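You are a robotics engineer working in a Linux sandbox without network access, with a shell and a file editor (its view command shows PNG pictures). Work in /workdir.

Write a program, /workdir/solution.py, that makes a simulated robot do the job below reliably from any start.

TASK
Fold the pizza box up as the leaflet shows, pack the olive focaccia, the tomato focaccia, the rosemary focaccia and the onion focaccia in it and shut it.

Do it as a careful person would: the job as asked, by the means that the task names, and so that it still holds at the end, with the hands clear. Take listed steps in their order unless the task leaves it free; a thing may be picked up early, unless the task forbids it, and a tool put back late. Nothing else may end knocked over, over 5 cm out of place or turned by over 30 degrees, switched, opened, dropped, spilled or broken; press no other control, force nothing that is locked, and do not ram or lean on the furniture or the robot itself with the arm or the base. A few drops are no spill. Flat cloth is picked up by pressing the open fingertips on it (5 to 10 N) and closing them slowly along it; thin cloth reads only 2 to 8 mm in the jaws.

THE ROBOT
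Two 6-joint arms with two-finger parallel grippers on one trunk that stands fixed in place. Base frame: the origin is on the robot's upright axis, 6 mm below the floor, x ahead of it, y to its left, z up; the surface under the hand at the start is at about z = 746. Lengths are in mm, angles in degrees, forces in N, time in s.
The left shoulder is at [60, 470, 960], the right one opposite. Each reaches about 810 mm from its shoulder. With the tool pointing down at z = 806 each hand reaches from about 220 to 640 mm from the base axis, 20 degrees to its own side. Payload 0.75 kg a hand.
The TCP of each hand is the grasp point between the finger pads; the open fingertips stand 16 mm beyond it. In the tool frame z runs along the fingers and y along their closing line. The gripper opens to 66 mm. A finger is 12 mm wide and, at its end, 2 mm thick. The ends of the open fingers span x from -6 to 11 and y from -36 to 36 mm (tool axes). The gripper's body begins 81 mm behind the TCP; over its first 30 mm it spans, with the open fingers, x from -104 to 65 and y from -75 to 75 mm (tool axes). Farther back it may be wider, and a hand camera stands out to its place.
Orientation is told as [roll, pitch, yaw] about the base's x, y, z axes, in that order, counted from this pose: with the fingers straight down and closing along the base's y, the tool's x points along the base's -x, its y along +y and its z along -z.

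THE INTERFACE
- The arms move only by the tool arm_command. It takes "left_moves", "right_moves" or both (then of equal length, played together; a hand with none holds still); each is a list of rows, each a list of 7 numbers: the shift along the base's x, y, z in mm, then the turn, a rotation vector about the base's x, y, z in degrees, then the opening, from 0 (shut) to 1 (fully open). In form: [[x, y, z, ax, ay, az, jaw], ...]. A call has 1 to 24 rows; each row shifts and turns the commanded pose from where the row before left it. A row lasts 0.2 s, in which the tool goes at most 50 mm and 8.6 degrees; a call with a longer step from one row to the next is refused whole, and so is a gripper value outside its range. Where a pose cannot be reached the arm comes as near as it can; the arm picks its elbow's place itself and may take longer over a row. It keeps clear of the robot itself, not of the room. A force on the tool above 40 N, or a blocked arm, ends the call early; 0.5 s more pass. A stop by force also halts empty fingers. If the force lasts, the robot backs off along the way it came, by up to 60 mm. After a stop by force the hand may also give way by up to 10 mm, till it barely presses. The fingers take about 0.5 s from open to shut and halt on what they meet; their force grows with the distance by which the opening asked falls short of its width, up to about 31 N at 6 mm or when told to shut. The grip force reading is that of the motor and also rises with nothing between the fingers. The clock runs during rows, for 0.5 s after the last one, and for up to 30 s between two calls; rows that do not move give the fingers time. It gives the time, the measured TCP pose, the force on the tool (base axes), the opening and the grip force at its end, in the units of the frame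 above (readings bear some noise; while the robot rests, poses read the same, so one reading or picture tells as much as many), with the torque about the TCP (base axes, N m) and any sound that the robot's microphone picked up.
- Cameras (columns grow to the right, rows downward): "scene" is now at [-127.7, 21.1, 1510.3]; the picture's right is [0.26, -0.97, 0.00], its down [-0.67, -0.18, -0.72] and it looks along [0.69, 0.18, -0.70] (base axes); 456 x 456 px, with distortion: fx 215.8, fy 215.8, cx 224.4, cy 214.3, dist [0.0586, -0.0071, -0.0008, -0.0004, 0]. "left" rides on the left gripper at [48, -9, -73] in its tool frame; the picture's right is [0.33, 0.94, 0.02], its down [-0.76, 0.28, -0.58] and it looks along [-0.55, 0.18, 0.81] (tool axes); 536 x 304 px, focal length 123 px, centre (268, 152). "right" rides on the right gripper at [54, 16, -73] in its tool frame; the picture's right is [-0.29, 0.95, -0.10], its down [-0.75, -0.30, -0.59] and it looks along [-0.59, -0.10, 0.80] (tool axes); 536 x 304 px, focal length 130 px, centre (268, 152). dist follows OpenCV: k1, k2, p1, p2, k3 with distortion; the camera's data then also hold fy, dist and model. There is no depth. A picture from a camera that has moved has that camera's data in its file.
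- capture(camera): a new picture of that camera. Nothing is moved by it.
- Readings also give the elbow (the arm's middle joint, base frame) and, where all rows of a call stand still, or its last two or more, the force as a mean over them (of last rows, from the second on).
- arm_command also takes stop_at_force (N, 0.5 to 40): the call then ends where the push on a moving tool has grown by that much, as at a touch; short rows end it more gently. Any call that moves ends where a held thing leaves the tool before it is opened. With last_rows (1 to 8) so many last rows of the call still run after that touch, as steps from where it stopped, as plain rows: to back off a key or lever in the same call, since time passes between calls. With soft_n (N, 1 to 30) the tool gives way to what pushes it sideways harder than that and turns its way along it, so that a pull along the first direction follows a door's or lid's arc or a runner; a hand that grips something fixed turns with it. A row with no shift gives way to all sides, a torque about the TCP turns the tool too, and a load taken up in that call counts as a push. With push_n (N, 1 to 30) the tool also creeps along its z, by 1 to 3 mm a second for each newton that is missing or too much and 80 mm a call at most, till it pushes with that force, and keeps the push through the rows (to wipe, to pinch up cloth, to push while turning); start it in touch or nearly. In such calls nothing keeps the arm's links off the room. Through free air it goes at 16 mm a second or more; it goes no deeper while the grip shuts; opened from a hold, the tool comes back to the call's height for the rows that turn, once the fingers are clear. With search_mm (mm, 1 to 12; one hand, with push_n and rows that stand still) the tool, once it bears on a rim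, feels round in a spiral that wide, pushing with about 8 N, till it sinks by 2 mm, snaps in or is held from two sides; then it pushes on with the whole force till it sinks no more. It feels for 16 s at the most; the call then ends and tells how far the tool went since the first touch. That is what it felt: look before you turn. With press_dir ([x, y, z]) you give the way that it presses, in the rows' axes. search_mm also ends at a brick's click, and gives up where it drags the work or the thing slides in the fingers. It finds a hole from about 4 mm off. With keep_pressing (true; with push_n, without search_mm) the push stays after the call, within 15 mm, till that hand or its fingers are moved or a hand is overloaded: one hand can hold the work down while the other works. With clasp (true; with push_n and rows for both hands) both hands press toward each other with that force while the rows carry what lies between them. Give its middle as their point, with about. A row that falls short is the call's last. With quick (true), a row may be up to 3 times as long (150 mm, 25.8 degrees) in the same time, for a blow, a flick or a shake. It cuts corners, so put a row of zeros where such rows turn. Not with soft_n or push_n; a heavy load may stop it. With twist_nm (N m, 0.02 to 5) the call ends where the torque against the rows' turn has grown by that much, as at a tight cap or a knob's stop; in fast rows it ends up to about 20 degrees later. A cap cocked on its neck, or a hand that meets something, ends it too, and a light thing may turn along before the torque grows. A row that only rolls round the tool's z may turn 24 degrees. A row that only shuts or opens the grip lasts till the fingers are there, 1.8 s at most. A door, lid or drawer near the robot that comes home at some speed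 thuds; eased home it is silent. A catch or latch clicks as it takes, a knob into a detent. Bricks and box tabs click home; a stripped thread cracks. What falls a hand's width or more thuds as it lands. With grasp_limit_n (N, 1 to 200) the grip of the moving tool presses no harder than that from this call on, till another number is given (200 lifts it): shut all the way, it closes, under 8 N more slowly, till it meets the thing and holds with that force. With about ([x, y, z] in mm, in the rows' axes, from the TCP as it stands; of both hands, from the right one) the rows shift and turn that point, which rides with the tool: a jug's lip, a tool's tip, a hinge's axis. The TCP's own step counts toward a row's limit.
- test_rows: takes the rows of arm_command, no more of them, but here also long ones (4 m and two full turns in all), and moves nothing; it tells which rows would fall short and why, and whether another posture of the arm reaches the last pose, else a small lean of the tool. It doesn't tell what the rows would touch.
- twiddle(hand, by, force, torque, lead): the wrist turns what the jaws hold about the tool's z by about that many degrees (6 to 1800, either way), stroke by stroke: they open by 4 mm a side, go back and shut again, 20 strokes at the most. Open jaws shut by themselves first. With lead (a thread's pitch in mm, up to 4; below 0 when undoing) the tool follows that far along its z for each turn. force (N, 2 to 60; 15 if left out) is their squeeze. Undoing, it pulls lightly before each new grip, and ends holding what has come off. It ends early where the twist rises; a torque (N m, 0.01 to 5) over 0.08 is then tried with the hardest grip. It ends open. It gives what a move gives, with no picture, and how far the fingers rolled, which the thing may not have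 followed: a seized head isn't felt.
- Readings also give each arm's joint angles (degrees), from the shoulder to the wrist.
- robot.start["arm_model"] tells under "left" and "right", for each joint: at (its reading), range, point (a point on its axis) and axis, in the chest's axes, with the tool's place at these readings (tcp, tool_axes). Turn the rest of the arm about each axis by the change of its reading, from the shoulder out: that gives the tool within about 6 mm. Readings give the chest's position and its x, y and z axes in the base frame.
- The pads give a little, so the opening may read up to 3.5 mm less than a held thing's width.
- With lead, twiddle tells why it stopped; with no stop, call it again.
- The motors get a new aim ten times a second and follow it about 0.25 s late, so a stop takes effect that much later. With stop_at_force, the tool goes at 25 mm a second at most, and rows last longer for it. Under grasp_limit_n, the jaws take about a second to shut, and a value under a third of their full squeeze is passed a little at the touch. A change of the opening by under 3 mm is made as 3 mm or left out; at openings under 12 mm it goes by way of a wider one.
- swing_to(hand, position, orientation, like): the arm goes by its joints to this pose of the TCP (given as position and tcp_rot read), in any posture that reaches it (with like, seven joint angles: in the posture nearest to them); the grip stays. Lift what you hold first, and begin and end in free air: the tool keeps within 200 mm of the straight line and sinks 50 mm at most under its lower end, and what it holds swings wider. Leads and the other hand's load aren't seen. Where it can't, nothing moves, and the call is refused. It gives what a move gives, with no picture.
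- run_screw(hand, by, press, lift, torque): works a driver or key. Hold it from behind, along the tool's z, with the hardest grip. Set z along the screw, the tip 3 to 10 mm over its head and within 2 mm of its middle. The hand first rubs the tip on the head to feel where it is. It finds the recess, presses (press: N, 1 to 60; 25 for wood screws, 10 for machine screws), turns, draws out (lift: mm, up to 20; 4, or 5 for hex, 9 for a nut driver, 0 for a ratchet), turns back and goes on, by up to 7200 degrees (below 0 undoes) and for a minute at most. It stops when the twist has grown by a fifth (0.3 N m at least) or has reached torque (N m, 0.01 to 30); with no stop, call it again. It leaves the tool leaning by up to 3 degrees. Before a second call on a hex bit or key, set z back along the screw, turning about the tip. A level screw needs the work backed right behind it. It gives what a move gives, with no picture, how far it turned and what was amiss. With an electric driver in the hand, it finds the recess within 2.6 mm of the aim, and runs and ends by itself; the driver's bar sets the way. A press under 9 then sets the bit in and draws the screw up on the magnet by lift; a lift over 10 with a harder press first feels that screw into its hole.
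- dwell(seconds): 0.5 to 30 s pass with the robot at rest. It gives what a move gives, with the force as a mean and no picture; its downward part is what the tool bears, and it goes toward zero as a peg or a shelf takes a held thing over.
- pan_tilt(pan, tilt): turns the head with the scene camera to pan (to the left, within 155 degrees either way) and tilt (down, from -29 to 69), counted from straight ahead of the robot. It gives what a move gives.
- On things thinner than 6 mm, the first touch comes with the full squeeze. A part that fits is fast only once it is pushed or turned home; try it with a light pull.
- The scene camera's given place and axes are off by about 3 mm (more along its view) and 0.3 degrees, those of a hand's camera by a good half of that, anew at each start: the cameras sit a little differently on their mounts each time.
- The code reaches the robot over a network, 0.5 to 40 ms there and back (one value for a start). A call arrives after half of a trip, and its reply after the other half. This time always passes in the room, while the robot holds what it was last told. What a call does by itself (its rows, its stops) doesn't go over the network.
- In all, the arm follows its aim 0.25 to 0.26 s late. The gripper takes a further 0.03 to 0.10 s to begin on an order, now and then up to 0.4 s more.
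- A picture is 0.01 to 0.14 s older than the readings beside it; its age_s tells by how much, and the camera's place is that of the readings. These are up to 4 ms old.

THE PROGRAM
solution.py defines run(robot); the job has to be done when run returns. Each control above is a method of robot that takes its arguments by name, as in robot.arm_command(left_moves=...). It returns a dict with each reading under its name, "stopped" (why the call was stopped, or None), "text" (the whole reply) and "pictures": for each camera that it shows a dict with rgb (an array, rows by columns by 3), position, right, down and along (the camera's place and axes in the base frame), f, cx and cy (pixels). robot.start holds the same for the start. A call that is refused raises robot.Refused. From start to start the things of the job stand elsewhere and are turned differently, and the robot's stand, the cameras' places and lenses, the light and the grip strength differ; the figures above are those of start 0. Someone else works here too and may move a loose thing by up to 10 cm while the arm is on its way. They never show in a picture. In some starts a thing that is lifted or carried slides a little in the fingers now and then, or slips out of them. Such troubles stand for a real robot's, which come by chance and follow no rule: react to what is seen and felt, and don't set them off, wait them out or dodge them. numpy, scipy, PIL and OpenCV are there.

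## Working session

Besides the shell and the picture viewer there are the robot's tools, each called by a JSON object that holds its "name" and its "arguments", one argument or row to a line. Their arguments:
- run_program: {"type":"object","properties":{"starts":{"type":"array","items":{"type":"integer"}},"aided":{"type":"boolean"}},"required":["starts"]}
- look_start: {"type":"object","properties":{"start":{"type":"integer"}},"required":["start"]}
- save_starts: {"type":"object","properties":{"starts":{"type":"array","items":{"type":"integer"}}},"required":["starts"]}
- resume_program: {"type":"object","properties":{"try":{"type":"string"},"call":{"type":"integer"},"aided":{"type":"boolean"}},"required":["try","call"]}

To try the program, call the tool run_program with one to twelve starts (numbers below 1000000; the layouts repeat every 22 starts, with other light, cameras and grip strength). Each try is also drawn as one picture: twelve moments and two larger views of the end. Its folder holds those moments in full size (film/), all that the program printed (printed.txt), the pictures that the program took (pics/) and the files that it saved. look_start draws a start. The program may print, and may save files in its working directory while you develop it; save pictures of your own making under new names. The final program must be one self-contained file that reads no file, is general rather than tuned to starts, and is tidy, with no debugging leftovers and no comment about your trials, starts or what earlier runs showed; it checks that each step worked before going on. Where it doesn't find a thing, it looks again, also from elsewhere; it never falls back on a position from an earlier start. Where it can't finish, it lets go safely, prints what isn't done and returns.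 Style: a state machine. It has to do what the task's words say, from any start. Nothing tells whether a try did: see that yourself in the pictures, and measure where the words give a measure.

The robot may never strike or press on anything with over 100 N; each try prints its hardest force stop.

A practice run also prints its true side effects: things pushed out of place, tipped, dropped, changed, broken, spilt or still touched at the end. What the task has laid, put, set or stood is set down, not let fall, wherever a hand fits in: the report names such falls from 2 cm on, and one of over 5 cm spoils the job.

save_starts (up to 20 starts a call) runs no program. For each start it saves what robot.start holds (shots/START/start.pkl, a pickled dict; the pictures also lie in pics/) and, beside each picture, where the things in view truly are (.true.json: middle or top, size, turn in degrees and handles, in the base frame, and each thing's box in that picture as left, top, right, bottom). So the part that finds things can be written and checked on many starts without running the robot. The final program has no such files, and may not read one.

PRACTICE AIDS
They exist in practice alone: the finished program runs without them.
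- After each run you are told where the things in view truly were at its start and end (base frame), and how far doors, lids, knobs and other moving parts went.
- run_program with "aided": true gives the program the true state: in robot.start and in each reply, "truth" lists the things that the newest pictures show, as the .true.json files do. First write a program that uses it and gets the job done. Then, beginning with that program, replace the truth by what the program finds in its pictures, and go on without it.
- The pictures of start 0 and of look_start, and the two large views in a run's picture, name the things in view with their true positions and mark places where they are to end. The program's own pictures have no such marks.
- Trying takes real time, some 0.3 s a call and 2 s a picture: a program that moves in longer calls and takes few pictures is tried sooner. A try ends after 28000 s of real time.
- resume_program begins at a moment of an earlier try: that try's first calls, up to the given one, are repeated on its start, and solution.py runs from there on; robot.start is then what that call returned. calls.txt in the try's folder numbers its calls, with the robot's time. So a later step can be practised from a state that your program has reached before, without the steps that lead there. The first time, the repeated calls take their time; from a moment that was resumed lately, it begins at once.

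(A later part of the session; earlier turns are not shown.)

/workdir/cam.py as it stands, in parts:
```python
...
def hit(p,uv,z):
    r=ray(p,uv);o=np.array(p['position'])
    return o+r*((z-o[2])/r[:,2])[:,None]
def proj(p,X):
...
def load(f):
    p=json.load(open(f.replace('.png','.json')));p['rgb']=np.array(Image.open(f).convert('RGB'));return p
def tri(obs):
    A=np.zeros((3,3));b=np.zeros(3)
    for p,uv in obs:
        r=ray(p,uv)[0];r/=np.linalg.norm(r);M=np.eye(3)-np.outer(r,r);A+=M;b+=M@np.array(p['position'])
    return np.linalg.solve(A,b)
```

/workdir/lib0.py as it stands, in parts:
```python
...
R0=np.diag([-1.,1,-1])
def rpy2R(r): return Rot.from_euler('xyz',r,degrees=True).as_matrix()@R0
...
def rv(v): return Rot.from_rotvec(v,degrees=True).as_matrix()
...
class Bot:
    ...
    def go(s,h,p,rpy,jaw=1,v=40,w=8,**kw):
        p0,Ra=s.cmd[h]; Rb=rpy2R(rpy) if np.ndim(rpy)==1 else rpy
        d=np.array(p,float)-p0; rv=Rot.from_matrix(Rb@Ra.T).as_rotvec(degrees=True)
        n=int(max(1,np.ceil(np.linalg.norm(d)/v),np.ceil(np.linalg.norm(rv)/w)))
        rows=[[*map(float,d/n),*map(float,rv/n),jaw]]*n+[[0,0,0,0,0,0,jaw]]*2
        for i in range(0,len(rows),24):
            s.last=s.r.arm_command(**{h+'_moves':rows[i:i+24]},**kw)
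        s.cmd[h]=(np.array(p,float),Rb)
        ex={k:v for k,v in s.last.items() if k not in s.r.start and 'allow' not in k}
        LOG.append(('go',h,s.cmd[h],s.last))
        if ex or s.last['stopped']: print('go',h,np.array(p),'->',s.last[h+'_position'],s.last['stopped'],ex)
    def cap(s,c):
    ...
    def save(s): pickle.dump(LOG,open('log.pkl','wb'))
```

```bash
cd /workdir && cat > fit0.py <<'E'
from cam import *
from lib0 import rpy2R,R2rpy,rv,Rot
from scipy.optimize import least_squares
from scipy.ndimage import map_coordinates,gaussian_filter
np.set_printoptions(precision=1,suppress=True,linewidth=200)
HALF=[(79,322.5),(95,282.5),(98,274),(135,264),(135,176),(124,156),(103,136),(103.5,132),(137,132),(147,122),(147,78),(149.8,78),(149.8,-78),(147,-78),(147,-127),(137,-137),(103.5,-137),(100,-136),(99,-182),(72,-182),(72,-185),(38,-185),(38,-182)]
def samples(HALF,step=4):
    P=np.array(HALF+[(-x,y) for x,y in HALF[::-1]],float);out=[];nn=[];ids=[]
    for i in range(len(P)):
        a,b=P[i],P[(i+1)%len(P)];L=np.linalg.norm(b-a)
        if L<8: continue
        k=int(L/step);t=(b-a)/L
        for s in np.linspace(3,L-3,k): out.append(a+t*s);nn.append([-t[1],t[0]]);ids.append(i)
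    return np.c_[out,np.zeros(len(out))],np.c_[nn,np.zeros(len(nn))],np.array(ids)
def moved(p,x,c):
    R=rv(x[3:]);q=dict(p);q['position']=c+R@(np.array(p['position'])-c)+x[:3]
    for k in('right','down','along'): q[k]=R@np.array(p[k])
    return q
def fit(p,tcp,X,N):
    im=p['rgb'].astype(float);F=gaussian_filter((im[...,0]-im[...,1])/(im[...,0]+im[...,1]+20),0.6);Rr=gaussian_filter(im[...,0],0.6);G=im[...,1]
    x=np.zeros(6)
    for w in (22,16,10,6,4,3,3):
        q=moved(p,x,tcp);uv=proj(q,X);tg=proj(q,X+np.cross([0,0,1],N)*.5)-uv;n=np.c_[-tg[:,1],tg[:,0]];n/=np.linalg.norm(n,axis=1)[:,None]
        n*=np.sign(((proj(q,X+N*.5)-uv)*n).sum(1))[:,None]
        ok=(uv[:,0]>3)&(uv[:,0]<im.shape[1]-4)&(uv[:,1]>3)&(uv[:,1]<im.shape[0]-4)&((X-q['position'])@q['along']>20)
        s=np.arange(-w-3,w+3.01,.25);pp=uv[:,None]+n[:,None]*s[None,:,None]
        g=lambda I:map_coordinates(I,[pp[...,1],pp[...,0]],order=1,mode='nearest')
        f=g(F);r=g(Rr);gg=g(G)
        d=(r[:,10:-14]-r[:,14:-10]);good=(f[:,2:-22]>0.02)&(f[:,22:-2]<-0.04)&(gg[:,22:-2]>50)
        d=d*good;j=d.argmax(1);ok&=d.max(1)>8
        tgt=uv+n*s[12:-12][j][:,None]
        if ok.sum()<20: return None
        res=lambda x:np.r_[((proj(moved(p,x,tcp),X[ok])-tgt[ok])*n[ok]).sum(1),x*0.02]
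        sol=least_squares(res,x,loss='cauchy',f_scale=w/5);x=sol.x
    return x,ok,tgt,np.median(abs(sol.fun))
if __name__=='__main__':
    L=pickle.load(open('runs/005_start20/log.pkl','rb'));c,y=pickle.load(open('true_poses.pkl','rb'))[20];c=c+[0,0,1.2];Rb=rv([0,0,np.degrees(y)])
    X,N,ids=samples(HALF);X=X@Rb.T+c;N=N@Rb.T
    U,V=np.meshgrid(np.arange(160,-160,-1/3),np.arange(335,-195,-1/3),indexing='ij');W=np.c_[U.ravel(),V.ravel(),0*U.ravel()]@Rb.T+c
    best=np.zeros(U.shape);mos=np.zeros(U.shape+(3,),np.uint8);E=[]
    for l in L:
        if l[0]!='cap' : continue
        h=l[1];p=l[2]['pictures'][h];tcp=np.array(l[3][h+'_position']) if h!='scene' else c
        r=fit(p,tcp,X,N)
        if r is None: continue
        x,ok,tgt,e=r;print(h,tcp,l[3].get(h+'_joint angles'),x,ok.sum(),round(e,2))
        if h=='scene': continue
        q=moved(p,x,tcp);Q=(hit(q,tgt[ok],c[2])-c)@Rb;dist=np.linalg.norm(X[ok]-q['position'],axis=1);E.append(Q[dist<260])
    E=np.vstack(E);im=np.full((170*4,530*4,3),255,np.uint8)
    for v in range(-190,340,10): cv2.line(im,((335-v)*4,0),((335-v)*4,680),(150,150,255) if v%50==0 else (225,225,225))
    for u in range(0,170,10): cv2.line(im,(0,(160-u)*4),(2120,(160-u)*4),(150,150,255) if u%50==0 else (225,225,225))
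    cv2.polylines(im,[np.int32([((335-v)*4,(160-u)*4) for u,v in HALF])],False,(0,200,0))
    for u,v,_ in E: cv2.circle(im,(int((335-v)*4),int((160-abs(u))*4)),1,(255,0,0) if u>0 else (0,0,0),-1)
    Image.fromarray(im).save('pics/m.png')
E
python3 fit0.py
```

```text
scene [387.5  47.6 738.2] None [-1.6 -3.4 -6.  -0.2  0.2 -0.1] 363 0.25
left [383.2  55.8 951.2] [45.4, 60.3, 0.0, 15.2, 20.7, 120.8, 54.1] [-0.8 10.1 -8.9  3.3 -0.8 -0.1] 240 0.25
left [383.   55.2 951.8] [45.6, 61.3, 0.0, 12.9, 20.7, 121.8, 53.7] [-0.3  9.5 -5.7  2.6 -1.3 -0.1] 242 0.25
left [376.7  56.2 896.6] [43.4, 24.8, 0.0, 93.9, 36.5, 44.4, 58.9] [-2.6  4.  -8.5  2.2 -0.6 -2.8] 250 0.26
left [371.5 104.2 835.2] [36.0, 38.8, 0.0, 82.9, 36.6, 70.5, 13.4] [-1.8  0.1 -7.7  3.3 -0.3 -3.4] 217 0.41
left [376.2 103.3 837.7] [28.7, 40.1, 0.0, 94.1, 66.2, 68.7, -24.8] [-4.3 -8.4 -4.5  3.8  0.4 -5. ] 133 0.26
left [287.1  59.5 834.3] [66.0, 20.4, 0.0, 116.7, 133.1, -16.1, 12.3] [-1.5 -4.1 -2.6 -0.  -1.6 -3.3] 158 0.26
left [294.9  58.3 833.7] [60.7, 20.4, 0.0, 116.8, 174.2, -9.5, -45.4] [-0.6 -2.4 -3.5 -0.1 -2.  -2.8] 163 0.25
left [262.9  20.8 835. ] [67.6, 41.0, 0.0, 71.5, 175.1, -75.1, 90.2] [ 6.   2.8 -3.4 -0.7 -3.  -1.8] 135 0.24
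left [266.1  45.4 834.6] [69.2, 54.9, 0.0, 50.7, 167.5, -104.4, 91.2] [ 8.  -7.2 -4.7  1.4 -2.4 -2.5] 110 0.24
left [263.8  27.3 831. ] [67.1, 55.3, 0.0, 48.3, 175.5, -101.6, 100.9] [ 7.1 -5.9 -5.9  1.3 -2.5 -2.2] 89 0.25
left [265.  144.2 830.1] [61.2, 33.9, 0.0, 89.4, 173.4, -81.5, 98.1] [ 9.7 -6.1 -2.9  1.7 -2.7 -3.2] 96 0.24
left [263.5 245.3 835.6] [53.9, 20.3, 0.0, 112.6, 170.1, -70.7, 93.6] [10.6  5.8  0.9 -2.9 -3.9 -1.3] 50 0.22
left [334.7 342.2 827.8] [43.8, 4.1, 0.0, 150.1, 90.2, -29.4, 71.4] [ 8.5 -9.1 -1.  -0.1  1.4 -3.3] 89 0.25
left [263.  343.8 829. ] [24.5, -8.4, 0.0, 169.7, -23.7, -22.5, 131.3] [ 0.3 -1.7 -1.9  1.   1.7 -3.7] 144 0.24
left [407.9 215.  826.4] [51.9, 35.6, 0.0, 93.0, 141.8, -71.3, 60.0] [  5.1 -11.8  -0.4   2.   -3.3  -1.8] 119 0.46
right [374.9 -40.2 957.3] [48.3, 58.0, 0.0, 17.3, 16.5, 117.4, 54.5] [-1.8  3.7  1.7  2.7 -0.9  3.7] 288 0.27
right [372.9 -42.  952.2] [48.5, 59.5, 0.0, 15.4, 16.7, 119.2, 53.7] [-1.2  3.9  0.9  2.7 -0.6  3.6] 289 0.26
right [372.  -43.4 893.8] [46.8, 25.7, 0.0, 91.5, 28.1, 43.5, 68.3] [-6.7  0.1  2.2  0.3 -4.3  2.8] 166 0.26
right [ 364.9 -112.9  834.5] [36.9, 34.8, 0.0, 88.9, 34.6, 64.8, 13.6] [-1.1 -0.8 -0.5  2.2 -2.9  2.3] 283 0.26
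right [ 370.8 -110.1  838. ] [28.8, 36.5, 0.0, 99.7, 67.7, 63.8, -27.3] [-1.8 -2.9 -5.2  1.5 -4.5  0.4] 219 0.25
right [303.3 -67.8 825.3] [57.5, 20.9, 0.0, 120.9, 80.2, 3.2, 39.1] [-4.1 -4.9 -2.5 -2.1 -4.4  2.1] 133 0.25
right [397.6 -96.5 837.1] [38.9, 69.7, 0.0, 24.1, 26.4, 118.0, -13.4] [ 0.   3.5  2.8  3.6 -1.7  2.6] 215 0.24
right [363.5 -56.2 828.3] [52.9, 27.6, 0.0, 120.5, 174.7, 22.9, -20.6] [-5.6 -5.3 -2.9 -3.4 -1.6  2.3] 173 0.25
right [360.8 -63.2 823.9] [52.9, 26.7, 0.0, 120.5, 175.4, 18.4, -22.5] [-1.7 -5.5 -0.9 -3.1 -0.   2.3] 146 0.25
right [360.1 -62.5 823.9] [52.9, 26.7, 0.0, 120.5, 174.6, 18.4, -21.6] [-1.9 -5.8 -1.4 -3.1 -0.2  2.4] 146 0.26
right [ 365.5 -174.8  834.2] [37.4, 17.3, 0.0, 138.0, 150.4, 29.5, -10.0] [-9.2 -5.2 -0.3 -4.1 -2.4  1.7] 158 0.25
right [ 364.8 -276.   838. ] [16.4, 12.2, 0.0, 148.0, 127.1, 38.9, -5.1] [-11.2  -2.7   9.2  -6.5  -2.8   1.3] 114 0.3
right [ 363.  -200.5  937.8] [21.1, 21.7, 0.0, 97.7, 45.8, 83.3, -96.8] [ 5.6  1.5  1.5  2.2 -3.3  1.9] 300 0.25
right [ 363.  -200.5  937.8] [21.1, 21.7, 0.0, 97.7, 45.8, 83.3, -96.8] [ 4.5  1.5  1.5  2.2 -3.5  1.8] 301 0.24
right [ 363.  -200.5  937.8] [21.1, 21.7, 0.0, 97.7, 45.8, 83.3, -96.8] [ 3.8  1.5  1.5  2.2 -3.5  1.8] 298 0.24
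left [339.8 113.2 899.6] [52.2, 8.0, 0.0, 132.2, 2.5, -13.7, 136.4] [-3.3  0.2 -6.9  1.4 -0.3 -3.4] 285 0.25
```

View /workdir/pics/m.png

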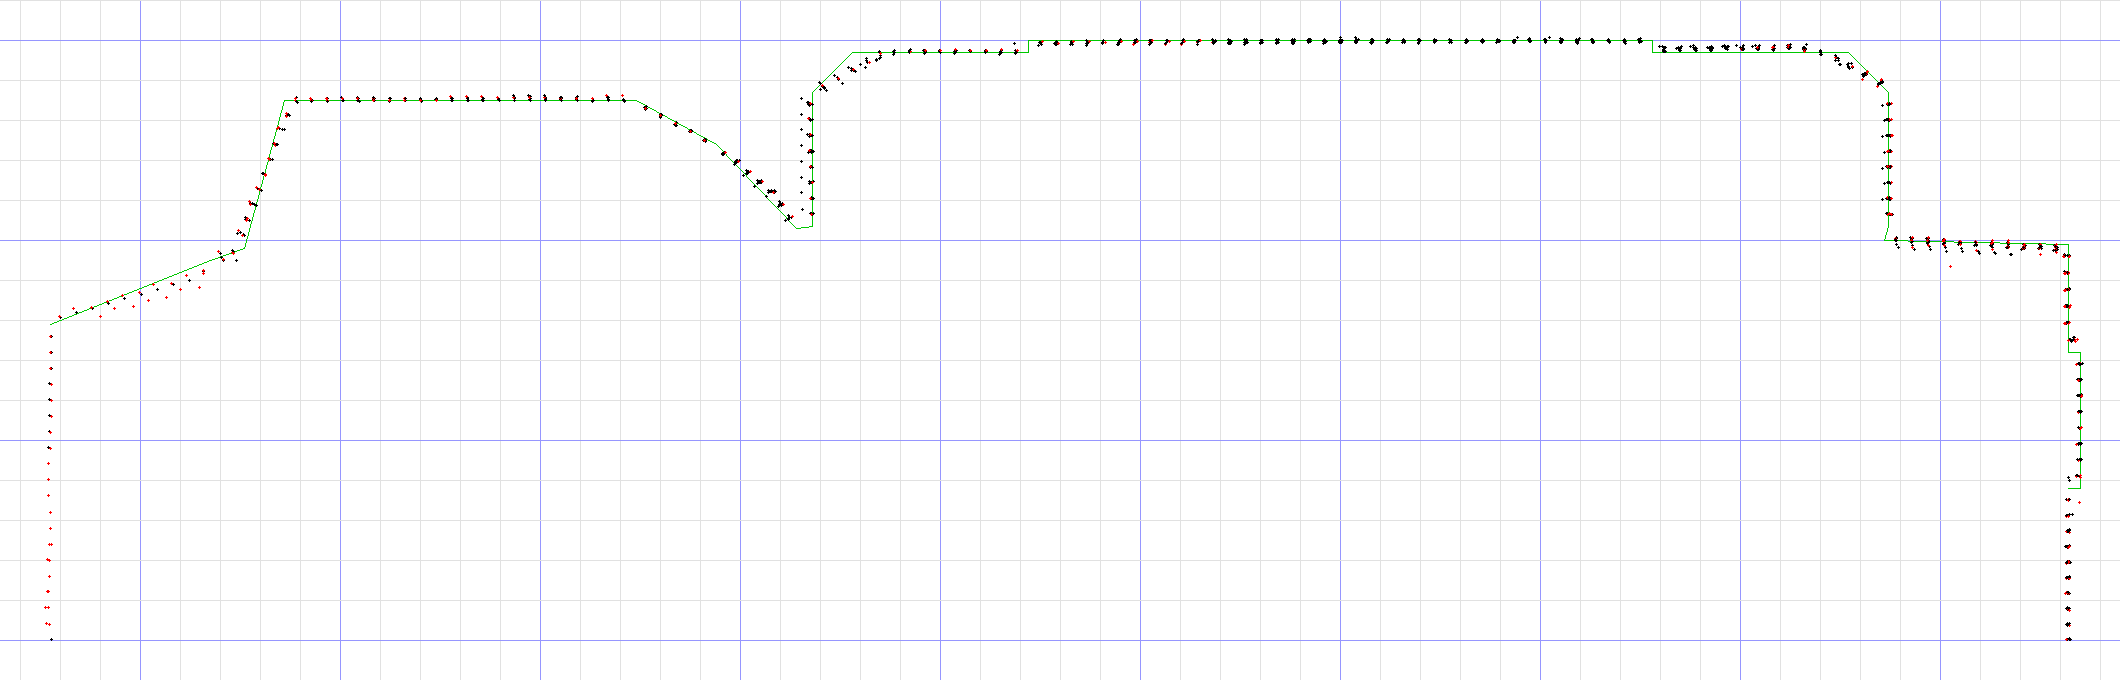

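```bash
cd /workdir && cat > kin0.py <<'E'
import numpy as np
from scipy.spatial.transform import Rotation as Rot
SIDE={'left':1,'right':-1}
def rx(a):c,s=np.cos(np.radians(a)),np.sin(np.radians(a));return np.array([[1,0,0],[0,c,-s],[0,s,c]])
def ry(a):c,s=np.cos(np.radians(a)),np.sin(np.radians(a));return np.array([[c,0,s],[0,1,0],[-s,0,c]])
def rz(a):c,s=np.cos(np.radians(a)),np.sin(np.radians(a));return np.array([[c,-s,0],[s,c,0],[0,0,1]])
TOOL=np.array([[0,0,1],[0,1,0],[-1,0,0.]])
def chain(h,q):
    s=-SIDE[h];p0=np.array([60,470*SIDE[h],959.9])
    R1=rz(s*q[0]);R2=R1@ry(q[1]);p2=p0+R2@[59.55,0,300];R3=R2@ry(q[2]-90);R4=R3@rx(s*q[3]);p4=p2+R3@[300,0,0];R5=R4@ry(q[4]);R6=R5@rx(s*q[5])
    p=p4+R6@[199.8,0,0]
    axes=np.array([s*R1[:,2],R1[:,1],R1[:,1],s*R3[:,0],R4[:,1],s*R5[:,0]]);pts=np.array([p0,p0,p2,p4,p4,p4])
    ms=[(1,.79,p0+R2@[20.7,0,226]),(2,.322,p2+R3@[106,0,0]),(3,.415,p2+R4@[251,6.8,0]),(4,.115,p4+R5@[47,0,10.6]),(5,.42,p4+R6@[94,0,34]),(5,.17,p4+R6@[160,0,10])]
    tau=np.array([sum(axes[j]@np.cross(c-pts[j],[0,0,-9.81*m])/1000 for k,m,c in ms if k>=j) for j in range(6)])
    return p,R6@TOOL,axes,pts,tau
def q6(r,h): return np.delete(r[h+'_joint angles'],2)
E
cat > cal0.py <<'E'
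from fit0 import *
from kin0 import *
HALF=[(79.3,322.5),(95,282.5),(97,276),(135.5,262.5),(135.5,179),(127,161),(104.5,135.5),(103.5,132.2),(136.5,132.2),(147,114),(147,78),(149.8,78),(149.8,-78),(148.3,-78),(148.3,-118),(138.5,-137),(103,-137),(99.5,-137),(98,-181.7),(76,-181.7),(73,-184.8),(39,-184.8),(36,-181.7)]
L=pickle.load(open('runs/005_start20/log.pkl','rb'));c,y=pickle.load(open('true_poses.pkl','rb'))[20];c=c+[0,0,1.2];Rb=rv([0,0,np.degrees(y)])
X,N,ids=samples(HALF);X=X@Rb.T+c;N=N@Rb.T
np.set_printoptions(precision=2,suppress=True,linewidth=200)
for h in SIDE:
    D=[]
    for l in L:
        if l[0]!='cap' or l[1]!=h: continue
        p=l[2]['pictures'][h];tcp=np.array(l[3][h+'_position']);R=rpy2R(l[3][h+'_tcp_rot']);q=q6(l[3],h)
        x,ok,tgt,e=fit(p,tcp,X,N)
        pp,RR,ax,pts,tau=chain(h,q)
        J=np.r_[np.radians(np.cross(ax,pp-pts)).T,ax.T]
        if ok.sum()>110 and e<.35: D.append((x,J,tau,R,q))
        else: continue
        print(pp-tcp,Rot.from_matrix(RR@R.T).as_rotvec(degrees=True),'dq',np.linalg.solve(J,x),'tau',tau)
    Wt=np.array([1,1,1,3,3,3])
    for name,f in dict(off=lambda x,J,t,R,q:J,sag=lambda x,J,t,R,q:np.c_[J,(J*t)[:,1:5]],back=lambda x,J,t,R,q:np.c_[J,(J*t)[:,1:5],(J*np.sign(t))[:,3:]],
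      tool=lambda x,J,t,R,q:np.c_[J,(J*t)[:,1:5],(J*np.sign(t))[:,3:],np.kron(np.eye(2),R)[:,:5]],
      base=lambda x,J,t,R,q:np.c_[J,(J*t)[:,1:5],(J*np.sign(t))[:,3:],np.kron(np.eye(2),R)[:,:5],np.eye(6)[:,:3]]).items():
        A=np.vstack([f(*d)*Wt[:,None] for d in D]);b=np.hstack([d[0]*Wt for d in D]);s=np.linalg.solve(A.T@A+.05*np.eye(A.shape[1]),A.T@b)
        print(name,s,((A@s-b).reshape(-1,6)/Wt).std(0))
E
python3 cal0.py
```

```text
[-0.09  0.15 -0.32] [-0.05  0.02  0.  ] dq [ 0.33 -8.81 19.21 -4.93 -7.75 -4.11] tau [ 0.    8.93  3.23 -0.09 -0.08 -0.  ]
[-0.42 -0.4   0.1 ] [-0.05  0.   -0.07] dq [  0.3  -29.33  59.77  -9.55 -27.32 -12.91] tau [ 0.    8.95  3.21 -0.08 -0.08  0.  ]
[-0.16  0.02 -0.53] [ 0.01  0.01 -0.02] dq [ 0.14  0.71 -0.25 -2.24  1.27 -1.02] tau [ 0.    6.72  3.3  -0.11  0.2   0.06]
[ 0.25  0.5  -0.15] [ 0.02 -0.02 -0.  ] dq [ 1.16  2.01 -3.18 -4.02  2.62  1.56] tau [ 0.    7.51  2.97 -0.27 -0.05  0.07]
[-0.19 -0.49 -0.28] [-0.02 -0.04 -0.1 ] dq [ 1.89  1.95 -5.41 -6.46  2.29  5.6 ] tau [ 0.    7.23  2.6  -0.41 -0.3   0.13]
[ 0.03 -0.17 -0.13] [-0.02 -0.   -0.09] dq [ 0.18  0.47  0.37 -4.21  1.84  0.97] tau [ 0.    5.59  2.56  0.15 -0.03  0.07]
[-0.01 -0.06 -0.37] [-0.02  0.01 -0.07] dq [-0.09  0.4   0.33  1.84  1.61 -5.26] tau [ 0.    5.65  2.62  0.07 -0.28  0.07]
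[ 0.13 -0.1   0.05] [-0.02 -0.06 -0.08] dq [ 0.3  -0.83  2.29 -2.86  3.16 -0.23] tau [ 0.    7.75  3.06 -0.12  0.11  0.02]
[-0.29  0.05 -0.18] [ 0.04 -0.05 -0.05] dq [ -3.24  -0.02  -1.6  -14.68   2.46   8.51] tau [0.   1.65 1.54 0.02 0.38 0.09]
[ 0.14  0.8  -0.6 ] [ 0.13  0.07 -0.07] dq [ 1.44 -0.34  0.93 -3.75  1.59  1.9 ] tau [0.   6.69 2.39 0.24 0.35 0.09]
[-0.32 -0.14 -0.27] [ 0.06 -0.01 -0.15] dq [ -0.8    0.69   0.24 -11.23   0.09   7.47] tau [0.   4.53 2.7  0.09 0.51 0.08]
off [ 0.52  0.64 -0.39 -2.88  1.02  0.08] [2.56 4.9  1.92 0.85 0.58 0.47]
sag [ 0.52  0.85 -1.61 -2.92  0.98  0.08 -0.04  0.48 -0.77  0.36] [2.5  4.6  1.51 0.92 0.58 0.56]
back [ 0.55  0.83 -1.5  -2.9   0.89  0.02 -0.04  0.43 -2.45  1.17  0.44 -0.24 -0.04] [2.43 4.29 1.45 1.   0.6  0.63]
tool [ 0.63 -0.23 -1.16 -3.03  0.76  0.22 -0.    0.44 -1.93  1.63  0.29 -0.36 -0.01 -4.06  0.61  4.24 -0.77  0.59] [2.22 3.17 1.49 0.73 0.58 0.53]
base [ 1.01  0.29 -1.   -3.05  0.77  0.48 -0.01  0.3  -1.07  1.91  0.26 -0.25  0.   -4.84  1.74  7.11 -0.41  0.56  2.19  2.36  6.41] [2.31 3.09 1.46 0.68 0.51 0.46]
[ 0.3  -0.29 -0.64] [-0.07  0.02  0.08] dq [ 0.26 -7.18 13.82 -0.84 -8.11 -6.22] tau [ 0.    8.88  3.26 -0.09 -0.05 -0.  ]
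[-0.73  0.48  0.12] [0.11 0.06 0.16] dq [ 0.17 -4.97  9.63 -0.4  -5.92 -5.54] tau [ 0.    8.92  3.24 -0.09 -0.06 -0.  ]
[-0.5  -0.25 -0.68] [-0.06  0.12  0.13] dq [ 0.89 -1.48  2.08 -0.71 -2.72 -3.15] tau [ 0.    6.85  3.35 -0.09  0.24  0.06]
[-0.36 -0.07  0.3 ] [-0.02 -0.    0.06] dq [ 0.04 -1.21  2.15  0.69 -2.6  -4.67] tau [ 0.    7.21  2.97 -0.26 -0.01  0.06]
[0.05 0.27 0.36] [ 0.04 -0.1   0.03] dq [-0.01 -1.02  2.41  1.43 -2.59 -6.03] tau [ 0.    6.97  2.6  -0.39 -0.29  0.13]
[-0.01  0.14 -0.08] [-0.01 -0.01  0.05] dq [ 1.52 -0.7   1.24 -0.89 -3.41 -2.33] tau [0.   5.6  2.52 0.06 0.15 0.08]
[ 0.16 -0.17 -0.3 ] [-0.    0.09  0.01] dq [ 0.15 -2.37  3.95 -0.47 -3.22 -5.09] tau [ 0.    9.17  3.2  -0.37 -0.21  0.09]
[ 0.38 -0.09 -0.17] [ 0.03 -0.02 -0.03] dq [ 0.9  -0.83  1.02  2.83 -1.79 -6.46] tau [ 0.    5.97  2.31  0.04 -0.48  0.05]
[ 0.42 -0.13 -0.22] [-0.02 -0.07 -0.01] dq [ 0.29 -0.96  0.45  0.23 -2.74 -3.55] tau [ 0.    5.91  2.32  0.04 -0.45  0.05]
[ 0.38 -0.35 -0.26] [ 0.03  0.01 -0.04] dq [ 0.29 -0.91  0.57  0.22 -2.51 -3.69] tau [ 0.    5.91  2.32  0.04 -0.45  0.05]
[ 0.08 -0.39 -0.37] [-0.06  0.02  0.  ] dq [ 1.01 -1.55  1.5   2.35 -2.24 -5.64] tau [ 0.    4.65  1.91 -0.02 -0.44  0.05]
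[-0.07  0.   -0.39] [-0.01 -0.05  0.04] dq [ 0.45 -2.1   2.03  1.39 -2.06 -4.91] tau [ 0.    3.84  1.59 -0.08 -0.43  0.05]
[ 0.32  0.03 -0.42] [ 0.03 -0.06 -0.09] dq [-0.09 -0.14 -0.53  0.16 -0.76 -3.81] tau [ 0.    6.03  2.88 -0.55 -0.3   0.05]
[ 0.32  0.03 -0.42] [ 0.03 -0.06 -0.09] dq [-0.08 -0.16 -0.49  0.18 -0.79 -3.82] tau [ 0.    6.03  2.88 -0.55 -0.3   0.05]
[ 0.32  0.03 -0.42] [ 0.03 -0.06 -0.09] dq [-0.06 -0.21 -0.43  0.17 -0.84 -3.82] tau [ 0.    6.03  2.88 -0.55 -0.3   0.05]
off [ 0.21 -0.8   0.96  0.22 -1.66 -4.16] [3.12 1.3  1.91 0.28 0.37 0.21]
sag [ 0.2  -1.73  1.7   0.07 -1.29 -4.05  0.14 -0.32 -0.34  1.47] [2.48 1.23 1.75 0.34 0.46 0.3 ]
back [ 0.2  -1.73  1.7   0.06 -1.28 -4.11  0.14 -0.31 -0.47  1.18  0.05  0.11  0.07] [2.46 1.25 1.72 0.34 0.47 0.3 ]
tool [ 0.22 -1.48  1.44  0.5  -1.32 -4.12  0.14 -0.28  0.43  0.36 -0.04  0.06 -0.14  0.77 -2.42 -1.56 -0.1  -0.53] [1.42 0.7  1.6  0.27 0.36 0.14]
base [ 0.04 -0.25  0.61  0.54 -1.46 -4.34  0.06 -0.17  0.37 -0.39  0.05  0.21 -0.15  0.42 -2.47 -1.25 -0.07 -0.37 -2.9  -0.35  3.83] [1.47 0.66 1.4  0.23 0.38 0.16]
```

```bash
cd /workdir && python3 -c "
from cam import *
L=pickle.load(open('runs/005_start20/log.pkl','rb'))
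caps=[l for l in L if l[0]=='cap' and l[1]=='left']
o=[]
for l in (caps[12],caps[-1]):
    im=l[2]['pictures']['left']['rgb'];im=(255*(im/255.)**.55).astype('uint8')[100:304,0:536]
    im=cv2.resize(im,None,fx=3.5,fy=3.5,interpolation=cv2.INTER_CUBIC);o.append(im);print(l[3]['left_grip_width'])
Image.fromarray(np.vstack(o)).save('pics/m.png')
"

```

```text
0.0
65.8
```

View /workdir/pics/m.png

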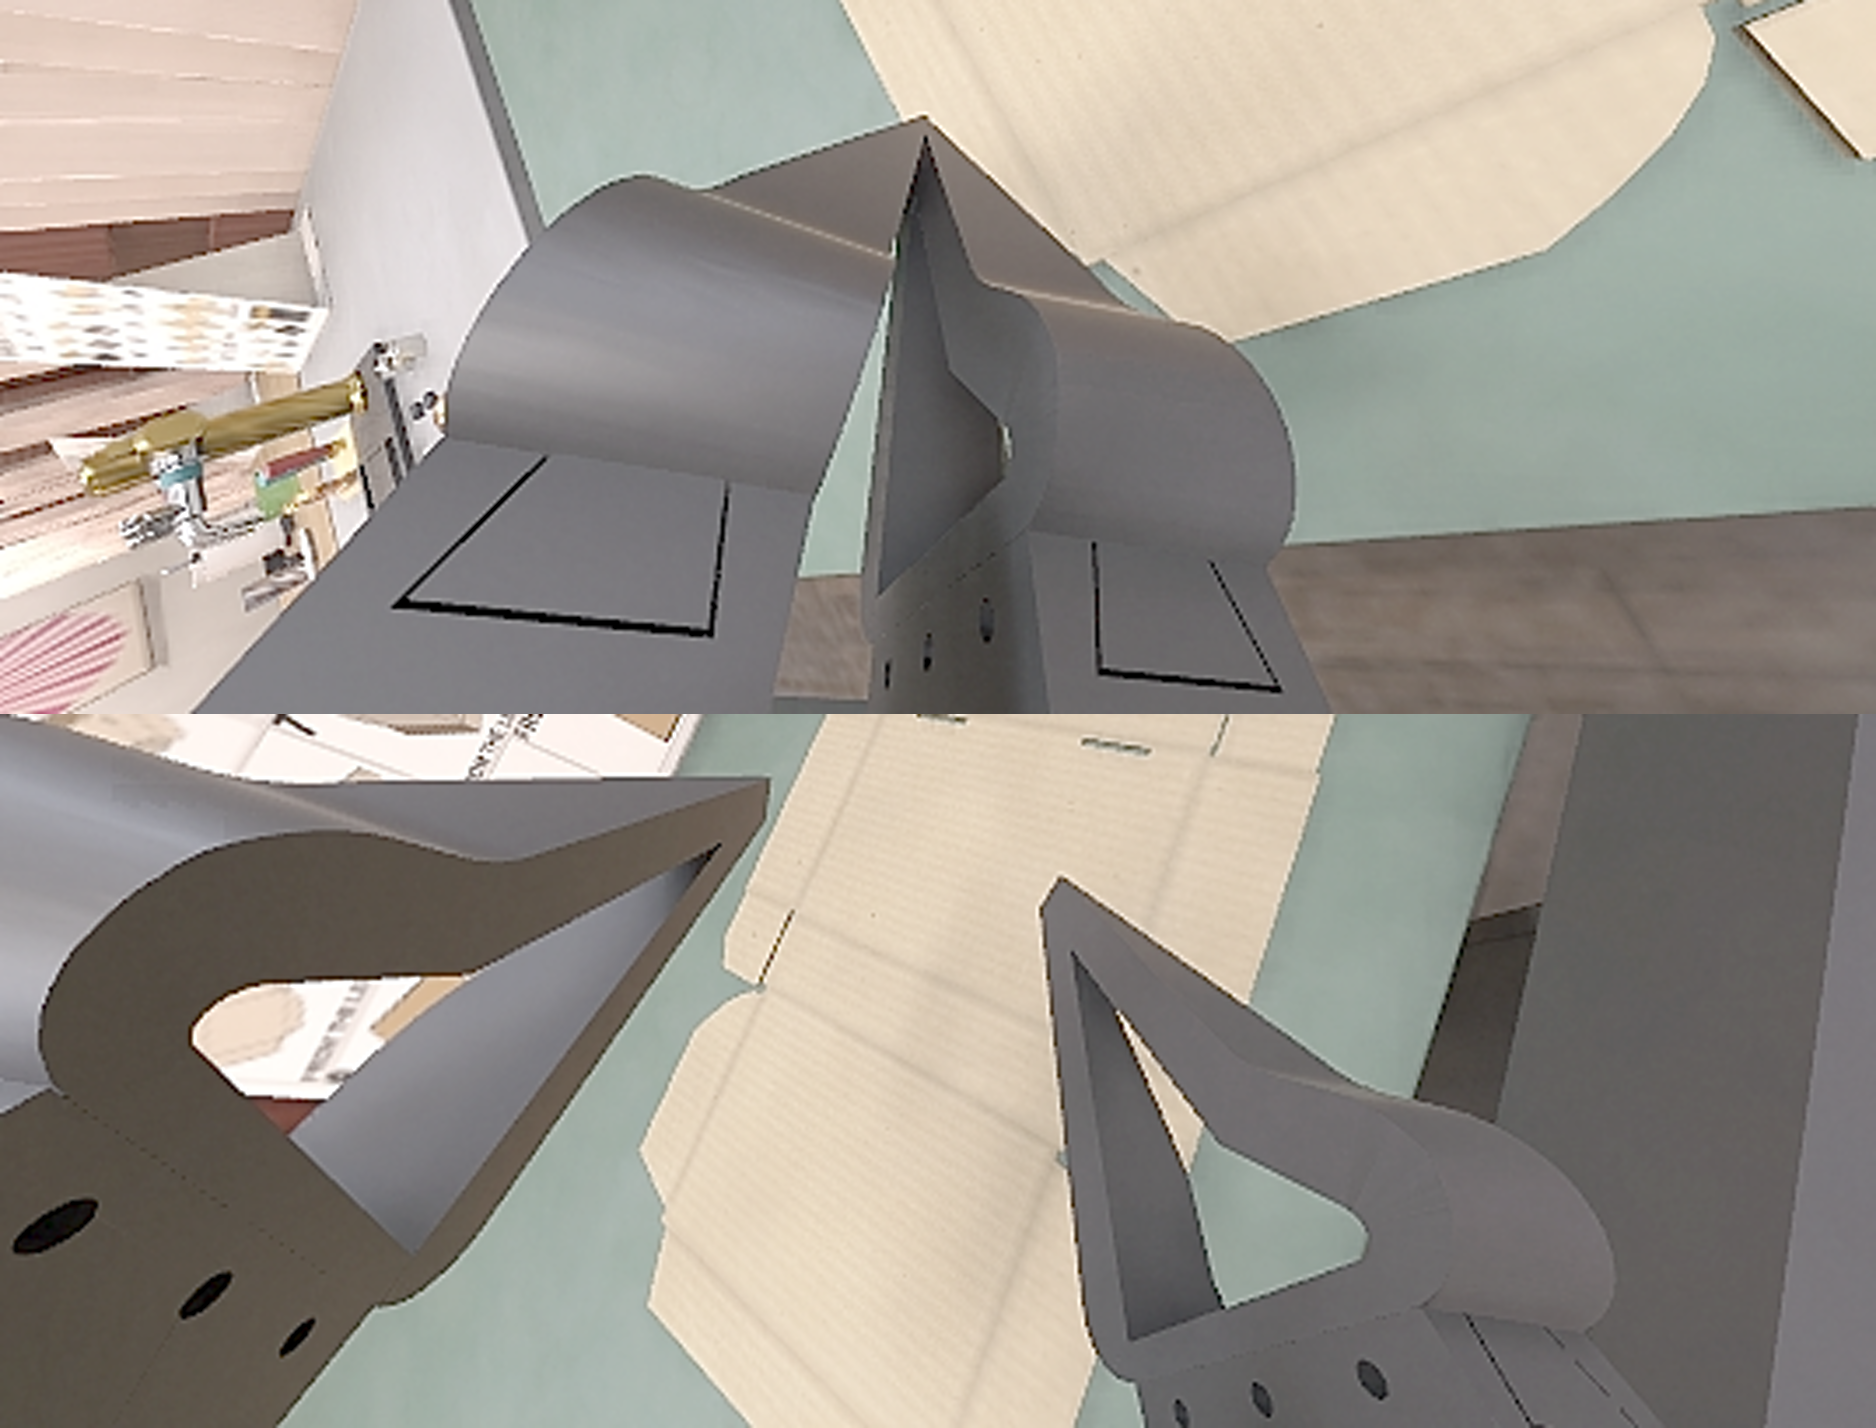

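```bash
cd /workdir && python3 -c "
from cam import *
from lib0 import *
L=pickle.load(open('runs/005_start20/log.pkl','rb'))
l=[l for l in L if l[0]=='cap' and l[1]=='left'][-1]
p=l[2]['pictures']['left'];R=rpy2R(l[3]['left_tcp_rot']);t=np.array(l[3]['left_position'])
q=dict(p);q['position']=R.T@(p['position']-t)
for k in('right','down','along'):q[k]=R.T@p[k]
m=dict(q)
for k in('position','right','down','along'):m[k]=q[k]*[1,-1,1]
f=lambda u,v:((u+.5)/3.5-.5,(v%714+.5)/3.5-.5+100)
for n,a,b in [('tipn',(768,779),(1062,878)),('tipf',(766,818),(1040,909)),('apex',(720,845),(1073,951)),('knee',(500,860),(1250,1065)),('bumpbase',(55,1090),(1428,1306)),('hole',(415,1252),(1130,1340)),('farbase',(375,1306),(1137,1382)),('farbend',(465,1250),(1088,1330)),('screw',(55,1225),(1374,1380)),('kneeo',(270,783),(1352,1082)),('C bumpbase o',(445,436),(1268,567)),('C knee o',(703,190),(1125,305)),('C knee i',(890,255),(980,280)),('C bump i',(815,495),(1025,532)),('C tip',(920,117),(930,118))]:
    print(n,tri([(m,f(*a)),(q,f(*b))]))
"

```

```text
tipn [ 6.  36.1 20.5]
tipf [-4.1 35.4 20.7]
apex [-0.3 37.4  0.5]
knee [ 18.1  41.8 -37.7]
bumpbase [ 19.7  42.  -60.5]
hole [-20.5  42.9 -56.3]
farbase [-21.3  43.  -60.2]
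farbend [-29.8  42.6 -53.7]
screw [ 10.4  44.  -63.2]
kneeo [ 17.3  62.1 -34.9]
C bumpbase o [ 18.6  27.3 -60.1]
C knee o [ 17.3  25.2 -35. ]
C knee i [ 18.4   5.1 -38.3]
C bump i [ 17.8   7.3 -59.9]
C tip [ 6.5  1.1 19.6]
```

```bash
cd /workdir && cat >> kin0.py <<'E'
LIM=np.array([[-175,175],[-104,70],[2,178],[-175,175],[-105,126],[-175,175]])
def ik(h,p,R):
    s=-SIDE[h];w=np.array(p)-199.8*R[:,2]-[60,470*SIDE[h],959.9]
    az=np.degrees(np.arctan2(w[1],w[0]));r=np.hypot(w[0],w[1]);d=np.hypot(r,w[2]);a=np.hypot(59.55,300);off=np.degrees(np.arctan2(59.55,300))
    if d>=a+300: return None
    q2=90-np.degrees(np.arctan2(w[2],r)+np.arccos((a*a+d*d-9e4)/(2*a*d)))-off
    q3=180-np.degrees(np.arccos((a*a+9e4-d*d)/(600*a)))+off
    M=(rz(az)@ry(q2+q3-90)).T@R@TOOL.T
    return np.array([s*az,q2,q3,s*np.degrees(np.arctan2(M[1,0],-M[2,0])),np.degrees(np.arccos(np.clip(M[0,0],-1,1))),s*np.degrees(np.arctan2(M[0,1],M[0,2]))])
E
cat lib0.py kin0.py | sed "s/if ex or s.last\['stopped'\]/if any('reach' in k for k in ex) or s.last['stopped']/" > solution.py; cat >> solution.py <<'E'
def run(robot):
    b=Bot(robot)
    rng=np.random.default_rng(0)
    for h,sg in (('left',1),('right',-1)):
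        b.go(h,[330,400*sg,900],[0,0,0],0)
    for h,sg in (('left',1),('right',-1)):
        for k in range(8):
            while True:
                p=np.array([rng.uniform(280,480),sg*rng.uniform(-50,300),rng.uniform(830,860)]);R=rz(-sg*rng.uniform(30,90))@ry(-rng.uniform(0,40))@R0
                q=ik(h,p,R)
                if q is not None and q[1]<50 and q[4]>20 and abs(q[3])<100: break
            b.go(h,p,R,0)
            for j in range(7):
                b.go(h,p+rng.normal(size=3)*[8,8,8],R,0,v=8)
        b.go(h,[330,400*sg,900],[0,0,0],0)
    h='left'
    b.go(h,[380,120,800],[0,0,-45],0)
    def pr(t): print(t,b.last['t'],b.cmd[h][0],b.last[h+'_position'],b.last[h+'_force'],b.last['stopped'])
    for i in range(3):
        b.last=robot.dwell(seconds=1);pr('dwell')
    for z in list(range(780,725,-3))+list(range(729,790,6)):
        b.go(h,[380,120,z],[0,0,-45],0,v=8);pr('z')
    b.go(h,[380,120,720],[0,0,-45],0,v=4,stop_at_force=5);pr('stop');print(b.last['text'][:400])
    b.last=robot.dwell(seconds=1);pr('dwell')
    b.go(h,[380,120,750],[0,0,-45],0,v=8);pr('up30')
    b.save()
E
```

```text
(no output)
```

{"name": "run_program", "arguments": {
  "starts": [20],
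  "aided": true
}}

```text
start 20: the program ran to its end; ended at 256 s after 169 calls; force stops 0; side effects: none; picture: runs/006_start20/film.png
truly, at the start (base frame, mm): pizza box middle [388.0, 48.0, 737.0], turned -1.0 degrees; olive focaccia middle [294.0, -323.0, 758.0], turned -96.0 degrees; pizza box inside top [388.0, 49.0, 738.0], turned -1.0 degrees; tomato focaccia middle [346.0, -236.0, 758.0], turned -102.0 degrees; rosemary focaccia middle [368.0, -342.0, 758.0], turned 90.0 degrees; onion focaccia middle [452.0, -270.0, 758.0], turned -172.0 degrees; pizza box front wall middle [386.0, -58.0, 737.0], turned to -0.0 degrees (shut 90.0, open 0.0); pizza box wall top middle [385.0, -86.0, 737.0], turned to -0.0 degrees (shut 90.0, open 0.0); pizza box left side middle [262.0, 50.0, 737.0], turned to 0.0 degrees (shut 90.0, open 0.0); pizza box left front ear middle [260.0, -57.0, 737.0], turned to -0.0 degrees (shut 90.0, open 0.0); pizza box inner wall middle [385.0, -112.0, 737.0], turned to -0.0 degrees (shut 90.0, open 0.0); pizza box back wall middle [390.0, 153.0, 737.0], turned to -0.0 degrees (shut 90.0, open 0.0); pizza box right side middle [513.0, 45.0, 737.0], turned to 0.0 degrees (shut 90.0, open 0.0); pizza box right front ear middle [511.0, -62.0, 737.0], turned to -0.0 degrees (shut 90.0, open 0.0); serving board middle [365.0, -292.0, 742.0], turned -119.0 degrees; pizza box left back ear middle [264.0, 155.0, 737.0], turned to 0.0 degrees (shut 90.0, open 0.0)
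truly, at the end (base frame, mm): pizza box middle [389.0, 46.0, 737.0], turned -1.0 degrees; olive focaccia middle [294.0, -323.0, 758.0], turned -96.0 degrees; pizza box inside top [389.0, 48.0, 738.0], turned -1.0 degrees; tomato focaccia middle [346.0, -236.0, 758.0], turned -102.0 degrees; rosemary focaccia middle [368.0, -342.0, 758.0], turned 90.0 degrees; onion focaccia middle [452.0, -270.0, 758.0], turned -172.0 degrees; pizza box back wall middle [391.0, 152.0, 737.0], turned to -0.0 degrees (shut 90.0, open 0.0); pizza box left back ear middle [265.0, 154.0, 737.0], turned to 0.0 degrees (shut 90.0, open 0.0); pizza box lid middle [393.0, 252.0, 737.0], turned to 0.0 degrees (shut 90.0, open 0.0); pizza box right back ear middle [516.0, 149.0, 737.0], turned to 0.0 degrees (shut 90.0, open 0.0); pizza box left side middle [263.0, 49.0, 737.0], turned to 0.0 degrees (shut 90.0, open 0.0); pizza box right side middle [514.0, 44.0, 737.0], turned to 0.0 degrees (shut 90.0, open 0.0); pizza box left lid wing middle [277.0, 258.0, 737.0], turned to 0.0 degrees (shut 90.0, open 0.0); pizza box right lid wing middle [508.0, 253.0, 737.0], turned to 0.0 degrees (shut 90.0, open 0.0); pizza box front wall middle [387.0, -60.0, 737.0], turned to 0.0 degrees (shut 90.0, open 0.0); serving board middle [365.0, -292.0, 742.0], turned -119.0 degrees
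truly, parts that move: pizza box front wall turns from 90 (shut) to 0 (open) degrees: -0 at the start, -0 to -0 on the way, 0 at the end; pizza box wall top turns from 90 (shut) to 0 (open) degrees: -0 at the start, -0 to -0 on the way, -0 at the end; pizza box left side turns from 90 (shut) to 0 (open) degrees: 0 at the start, 0 to 0 on the way, 0 at the end; pizza box left front ear turns from 90 (shut) to 0 (open) degrees: -0 at the start, -0 to -0 on the way, -0 at the end; pizza box inner wall turns from 90 (shut) to 0 (open) degrees: -0 at the start, -0 to -0 on the way, -0 at the end; pizza box back wall turns from 90 (shut) to 0 (open) degrees: -0 at the start, -0 to -0 on the way, -0 at the end; pizza box right side turns from 90 (shut) to 0 (open) degrees: 0 at the start, 0 to 0 on the way, 0 at the end; pizza box right front ear turns from 90 (shut) to 0 (open) degrees: -0 at the start, -0 to -0 on the way, -0 at the end
.1, -0.6, 0.9] None
z 229.4 [380. 120. 747.] [379.0, 122.7, 757.0] [-0.5, 0.0, 2.2] None
z 230.5 [380. 120. 744.] [379.2, 122.6, 755.8] [-0.2, 2.0, 4.9] None
z 231.6 [380. 120. 741.] [379.2, 122.5, 755.7] [-1.9, 3.1, 9.5] None
z 232.7 [380. 120. 738.] [379.4, 122.3, 755.7] [-3.8, 4.4, 13.9] None
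z 233.8 [380. 120. 735.] [379.6, 122.2, 755.6] [-5.7, 7.0, 20.7] None
z 234.9 [380. 120. 732.] [379.9, 121.6, 755.9] [-7.2, 8.2, 24.0] None
z 236.1 [380. 120. 729.] [380.3, 121.1, 755.8] [-8.0, 9.4, 27.4] None
z 237.2 [380. 120. 726.] [381.3, 120.0, 755.8] [-8.7, 10.0, 30.4] None
z 238.2 [380. 120. 729.] [381.4, 119.9, 755.8] [-6.5, 7.2, 29.2] None
z 239.4 [380. 120. 735.] [381.5, 119.9, 756.0] [-2.3, 3.9, 20.0] None
z 240.5 [380. 120. 741.] [381.4, 120.0, 756.1] [-2.0, 1.6, 9.2] None
z 241.6 [380. 120. 747.] [379.5, 121.8, 756.2] [-0.4, 0.1, 2.4] None
z 242.7 [380. 120. 753.] [377.9, 123.7, 756.2] [-1.3, -1.0, 0.3] None
z 243.8 [380. 120. 759.] [375.9, 126.0, 756.3] [1.5, -1.9, -1.5] None
z 244.9 [380. 120. 765.] [376.6, 125.3, 762.2] [1.8, -3.1, -1.6] None
z 246.0 [380. 120. 771.] [375.4, 126.3, 767.6] [1.8, -1.9, -1.2] None
z 247.1 [380. 120. 777.] [375.2, 126.8, 773.0] [0.9, -1.1, -1.5] None
z 248.2 [380. 120. 783.] [375.2, 126.6, 779.0] [0.8, -1.4, -0.6] None
z 249.3 [380. 120. 789.] [373.6, 128.0, 782.8] [-1.0, -0.6, -2.9] None
go left [380 120 720] -> [379.7, 121.9, 756.2] stopped in row 14 (left hand): the force on the tool changed by as much as was asked; the commanded pose now lies on the row's line, as far along as the tool got {'stopped in row 14 (left hand)': "the force on the tool changed by as much as was asked; the commanded pose now lies on the row's line, as far along as the tool got"}
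stop 252.5 [380. 120. 720.] [379.7, 121.9, 756.2] [0.7, 0.1, 4.8] stopped in row 14 (left hand): the force on the tool changed by as much as was asked; the commanded pose now lies on the row's line, as far along as the tool got
t: 252.5
left_position: [379.7, 121.9, 756.2]
left_tcp_rot: [-1.3, -0.3, -44.7]
left_force: [0.7, 0.1, 4.8]
left_torque: [-0.01, -0.03, -0.03]
left_grip_width: 0.0
left_grip_force: 25.4
left_joint angles: [46.9, 40.8, 0.0, 89.1, 1.7, 49.8, 1.1]
left_elbow: [225.0, 294.0, 1147.8]
right_position: [333.3, -397.8, 900.3]
right_tcp_rot: [-0.2, -0.2, 0.8]
right_force: [0.9, 1.0, -0.6]
right_torque: [-0.
dwell 254.0 [380. 120. 720.] [379.7, 121.9, 756.2] [-0.1, -0.4, 4.3] None
up30 255.7 [380. 120. 750.] [376.6, 125.2, 777.7] [0.7, -1.2, -1.7] None
```

```bash
cd /workdir; head -16 runs/006_start20/printed.txt | cut -c1-200; cat > trk.py <<'E'
from kin0 import *
import pickle,matplotlib;matplotlib.use('Agg');import matplotlib.pyplot as plt
L=pickle.load(open('runs/006_start20/log.pkl','rb'))
fig,ax=plt.subplots(4,6,figsize=(19,9))
for k,h in enumerate(SIDE):
    G=[l for l in L[:132] if l[0]=='go' and l[1]==h]
    qc=np.array([ik(h,*l[2]) for l in G]);qr=np.array([q6(l[3],h) for l in G]);tau=np.array([chain(h,q)[4] for q in qr]);dq=np.diff(qc,axis=0,prepend=qc[:1])
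    for j in range(6):
        ax[2*k,j].scatter(np.clip(dq[:,j],-5,5),(qr-qc)[:,j],c=np.arange(len(qc)),cmap='jet');ax[2*k+1,j].scatter(tau[:,j] if j else qc[:,0],(qr-qc)[:,j],c=np.sign(dq[:,j]))
plt.tight_layout();plt.savefig('pics/m.png',dpi=80)
E
python3 trk.py
```

```text
dwell 212.8 [380. 120. 800.] [377.4, 124.4, 806.2] [-2.1, 1.8, 0.5] None
dwell 214.3 [380. 120. 800.] [377.4, 124.4, 806.2] [-3.1, 2.8, 1.0] None
dwell 215.8 [380. 120. 800.] [377.4, 124.4, 806.2] [-2.5, 2.9, 0.9] None
z 217.3 [380. 120. 780.] [380.0, 121.7, 788.9] [0.4, -0.9, 1.3] None
z 218.4 [380. 120. 777.] [380.0, 121.6, 785.9] [1.0, -0.3, 1.2] None
z 219.5 [380. 120. 774.] [379.9, 121.7, 782.9] [0.4, -0.8, 2.0] None
z 220.6 [380. 120. 771.] [379.4, 122.4, 778.7] [0.1, 0.8, 1.2] None
z 221.7 [380. 120. 768.] [380.2, 121.5, 776.9] [-0.3, -0.5, 1.1] None
z 222.8 [380. 120. 765.] [380.4, 121.3, 774.2] [0.5, -1.0, 2.0] None
z 223.9 [380. 120. 762.] [380.1, 121.4, 771.3] [-0.7, -1.2, 0.7] None
z 225.0 [380. 120. 759.] [379.9, 121.9, 769.2] [0.5, -1.6, 1.7] None
z 226.1 [380. 120. 756.] [379.8, 121.8, 765.9] [0.7, -0.4, 0.1] None
z 227.2 [380. 120. 753.] [379.8, 122.0, 763.6] [0.4, -0.4, 1.2] None
z 228.3 [380. 120. 750.] [379.5, 122.1, 760.7] [1.1, -0.6, 0.9] None
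z 229.4 [380. 120. 747.] [379.0, 122.7, 757.0] [-0.5, 0.0, 2.2] None
z 230.5 [380. 120. 744.] [379.2, 122.6, 755.8] [-0.2, 2.0, 4.9] NoneTraceback (most recent call last):
  File "/workdir/trk.py", line 2, in <module>
    import pickle,matplotlib;matplotlib.use('Agg');import matplotlib.pyplot as plt
    ^^^^^^^^^^^^^^^^^^^^^^^^
ModuleNotFoundError: No module named 'matplotlib'
```

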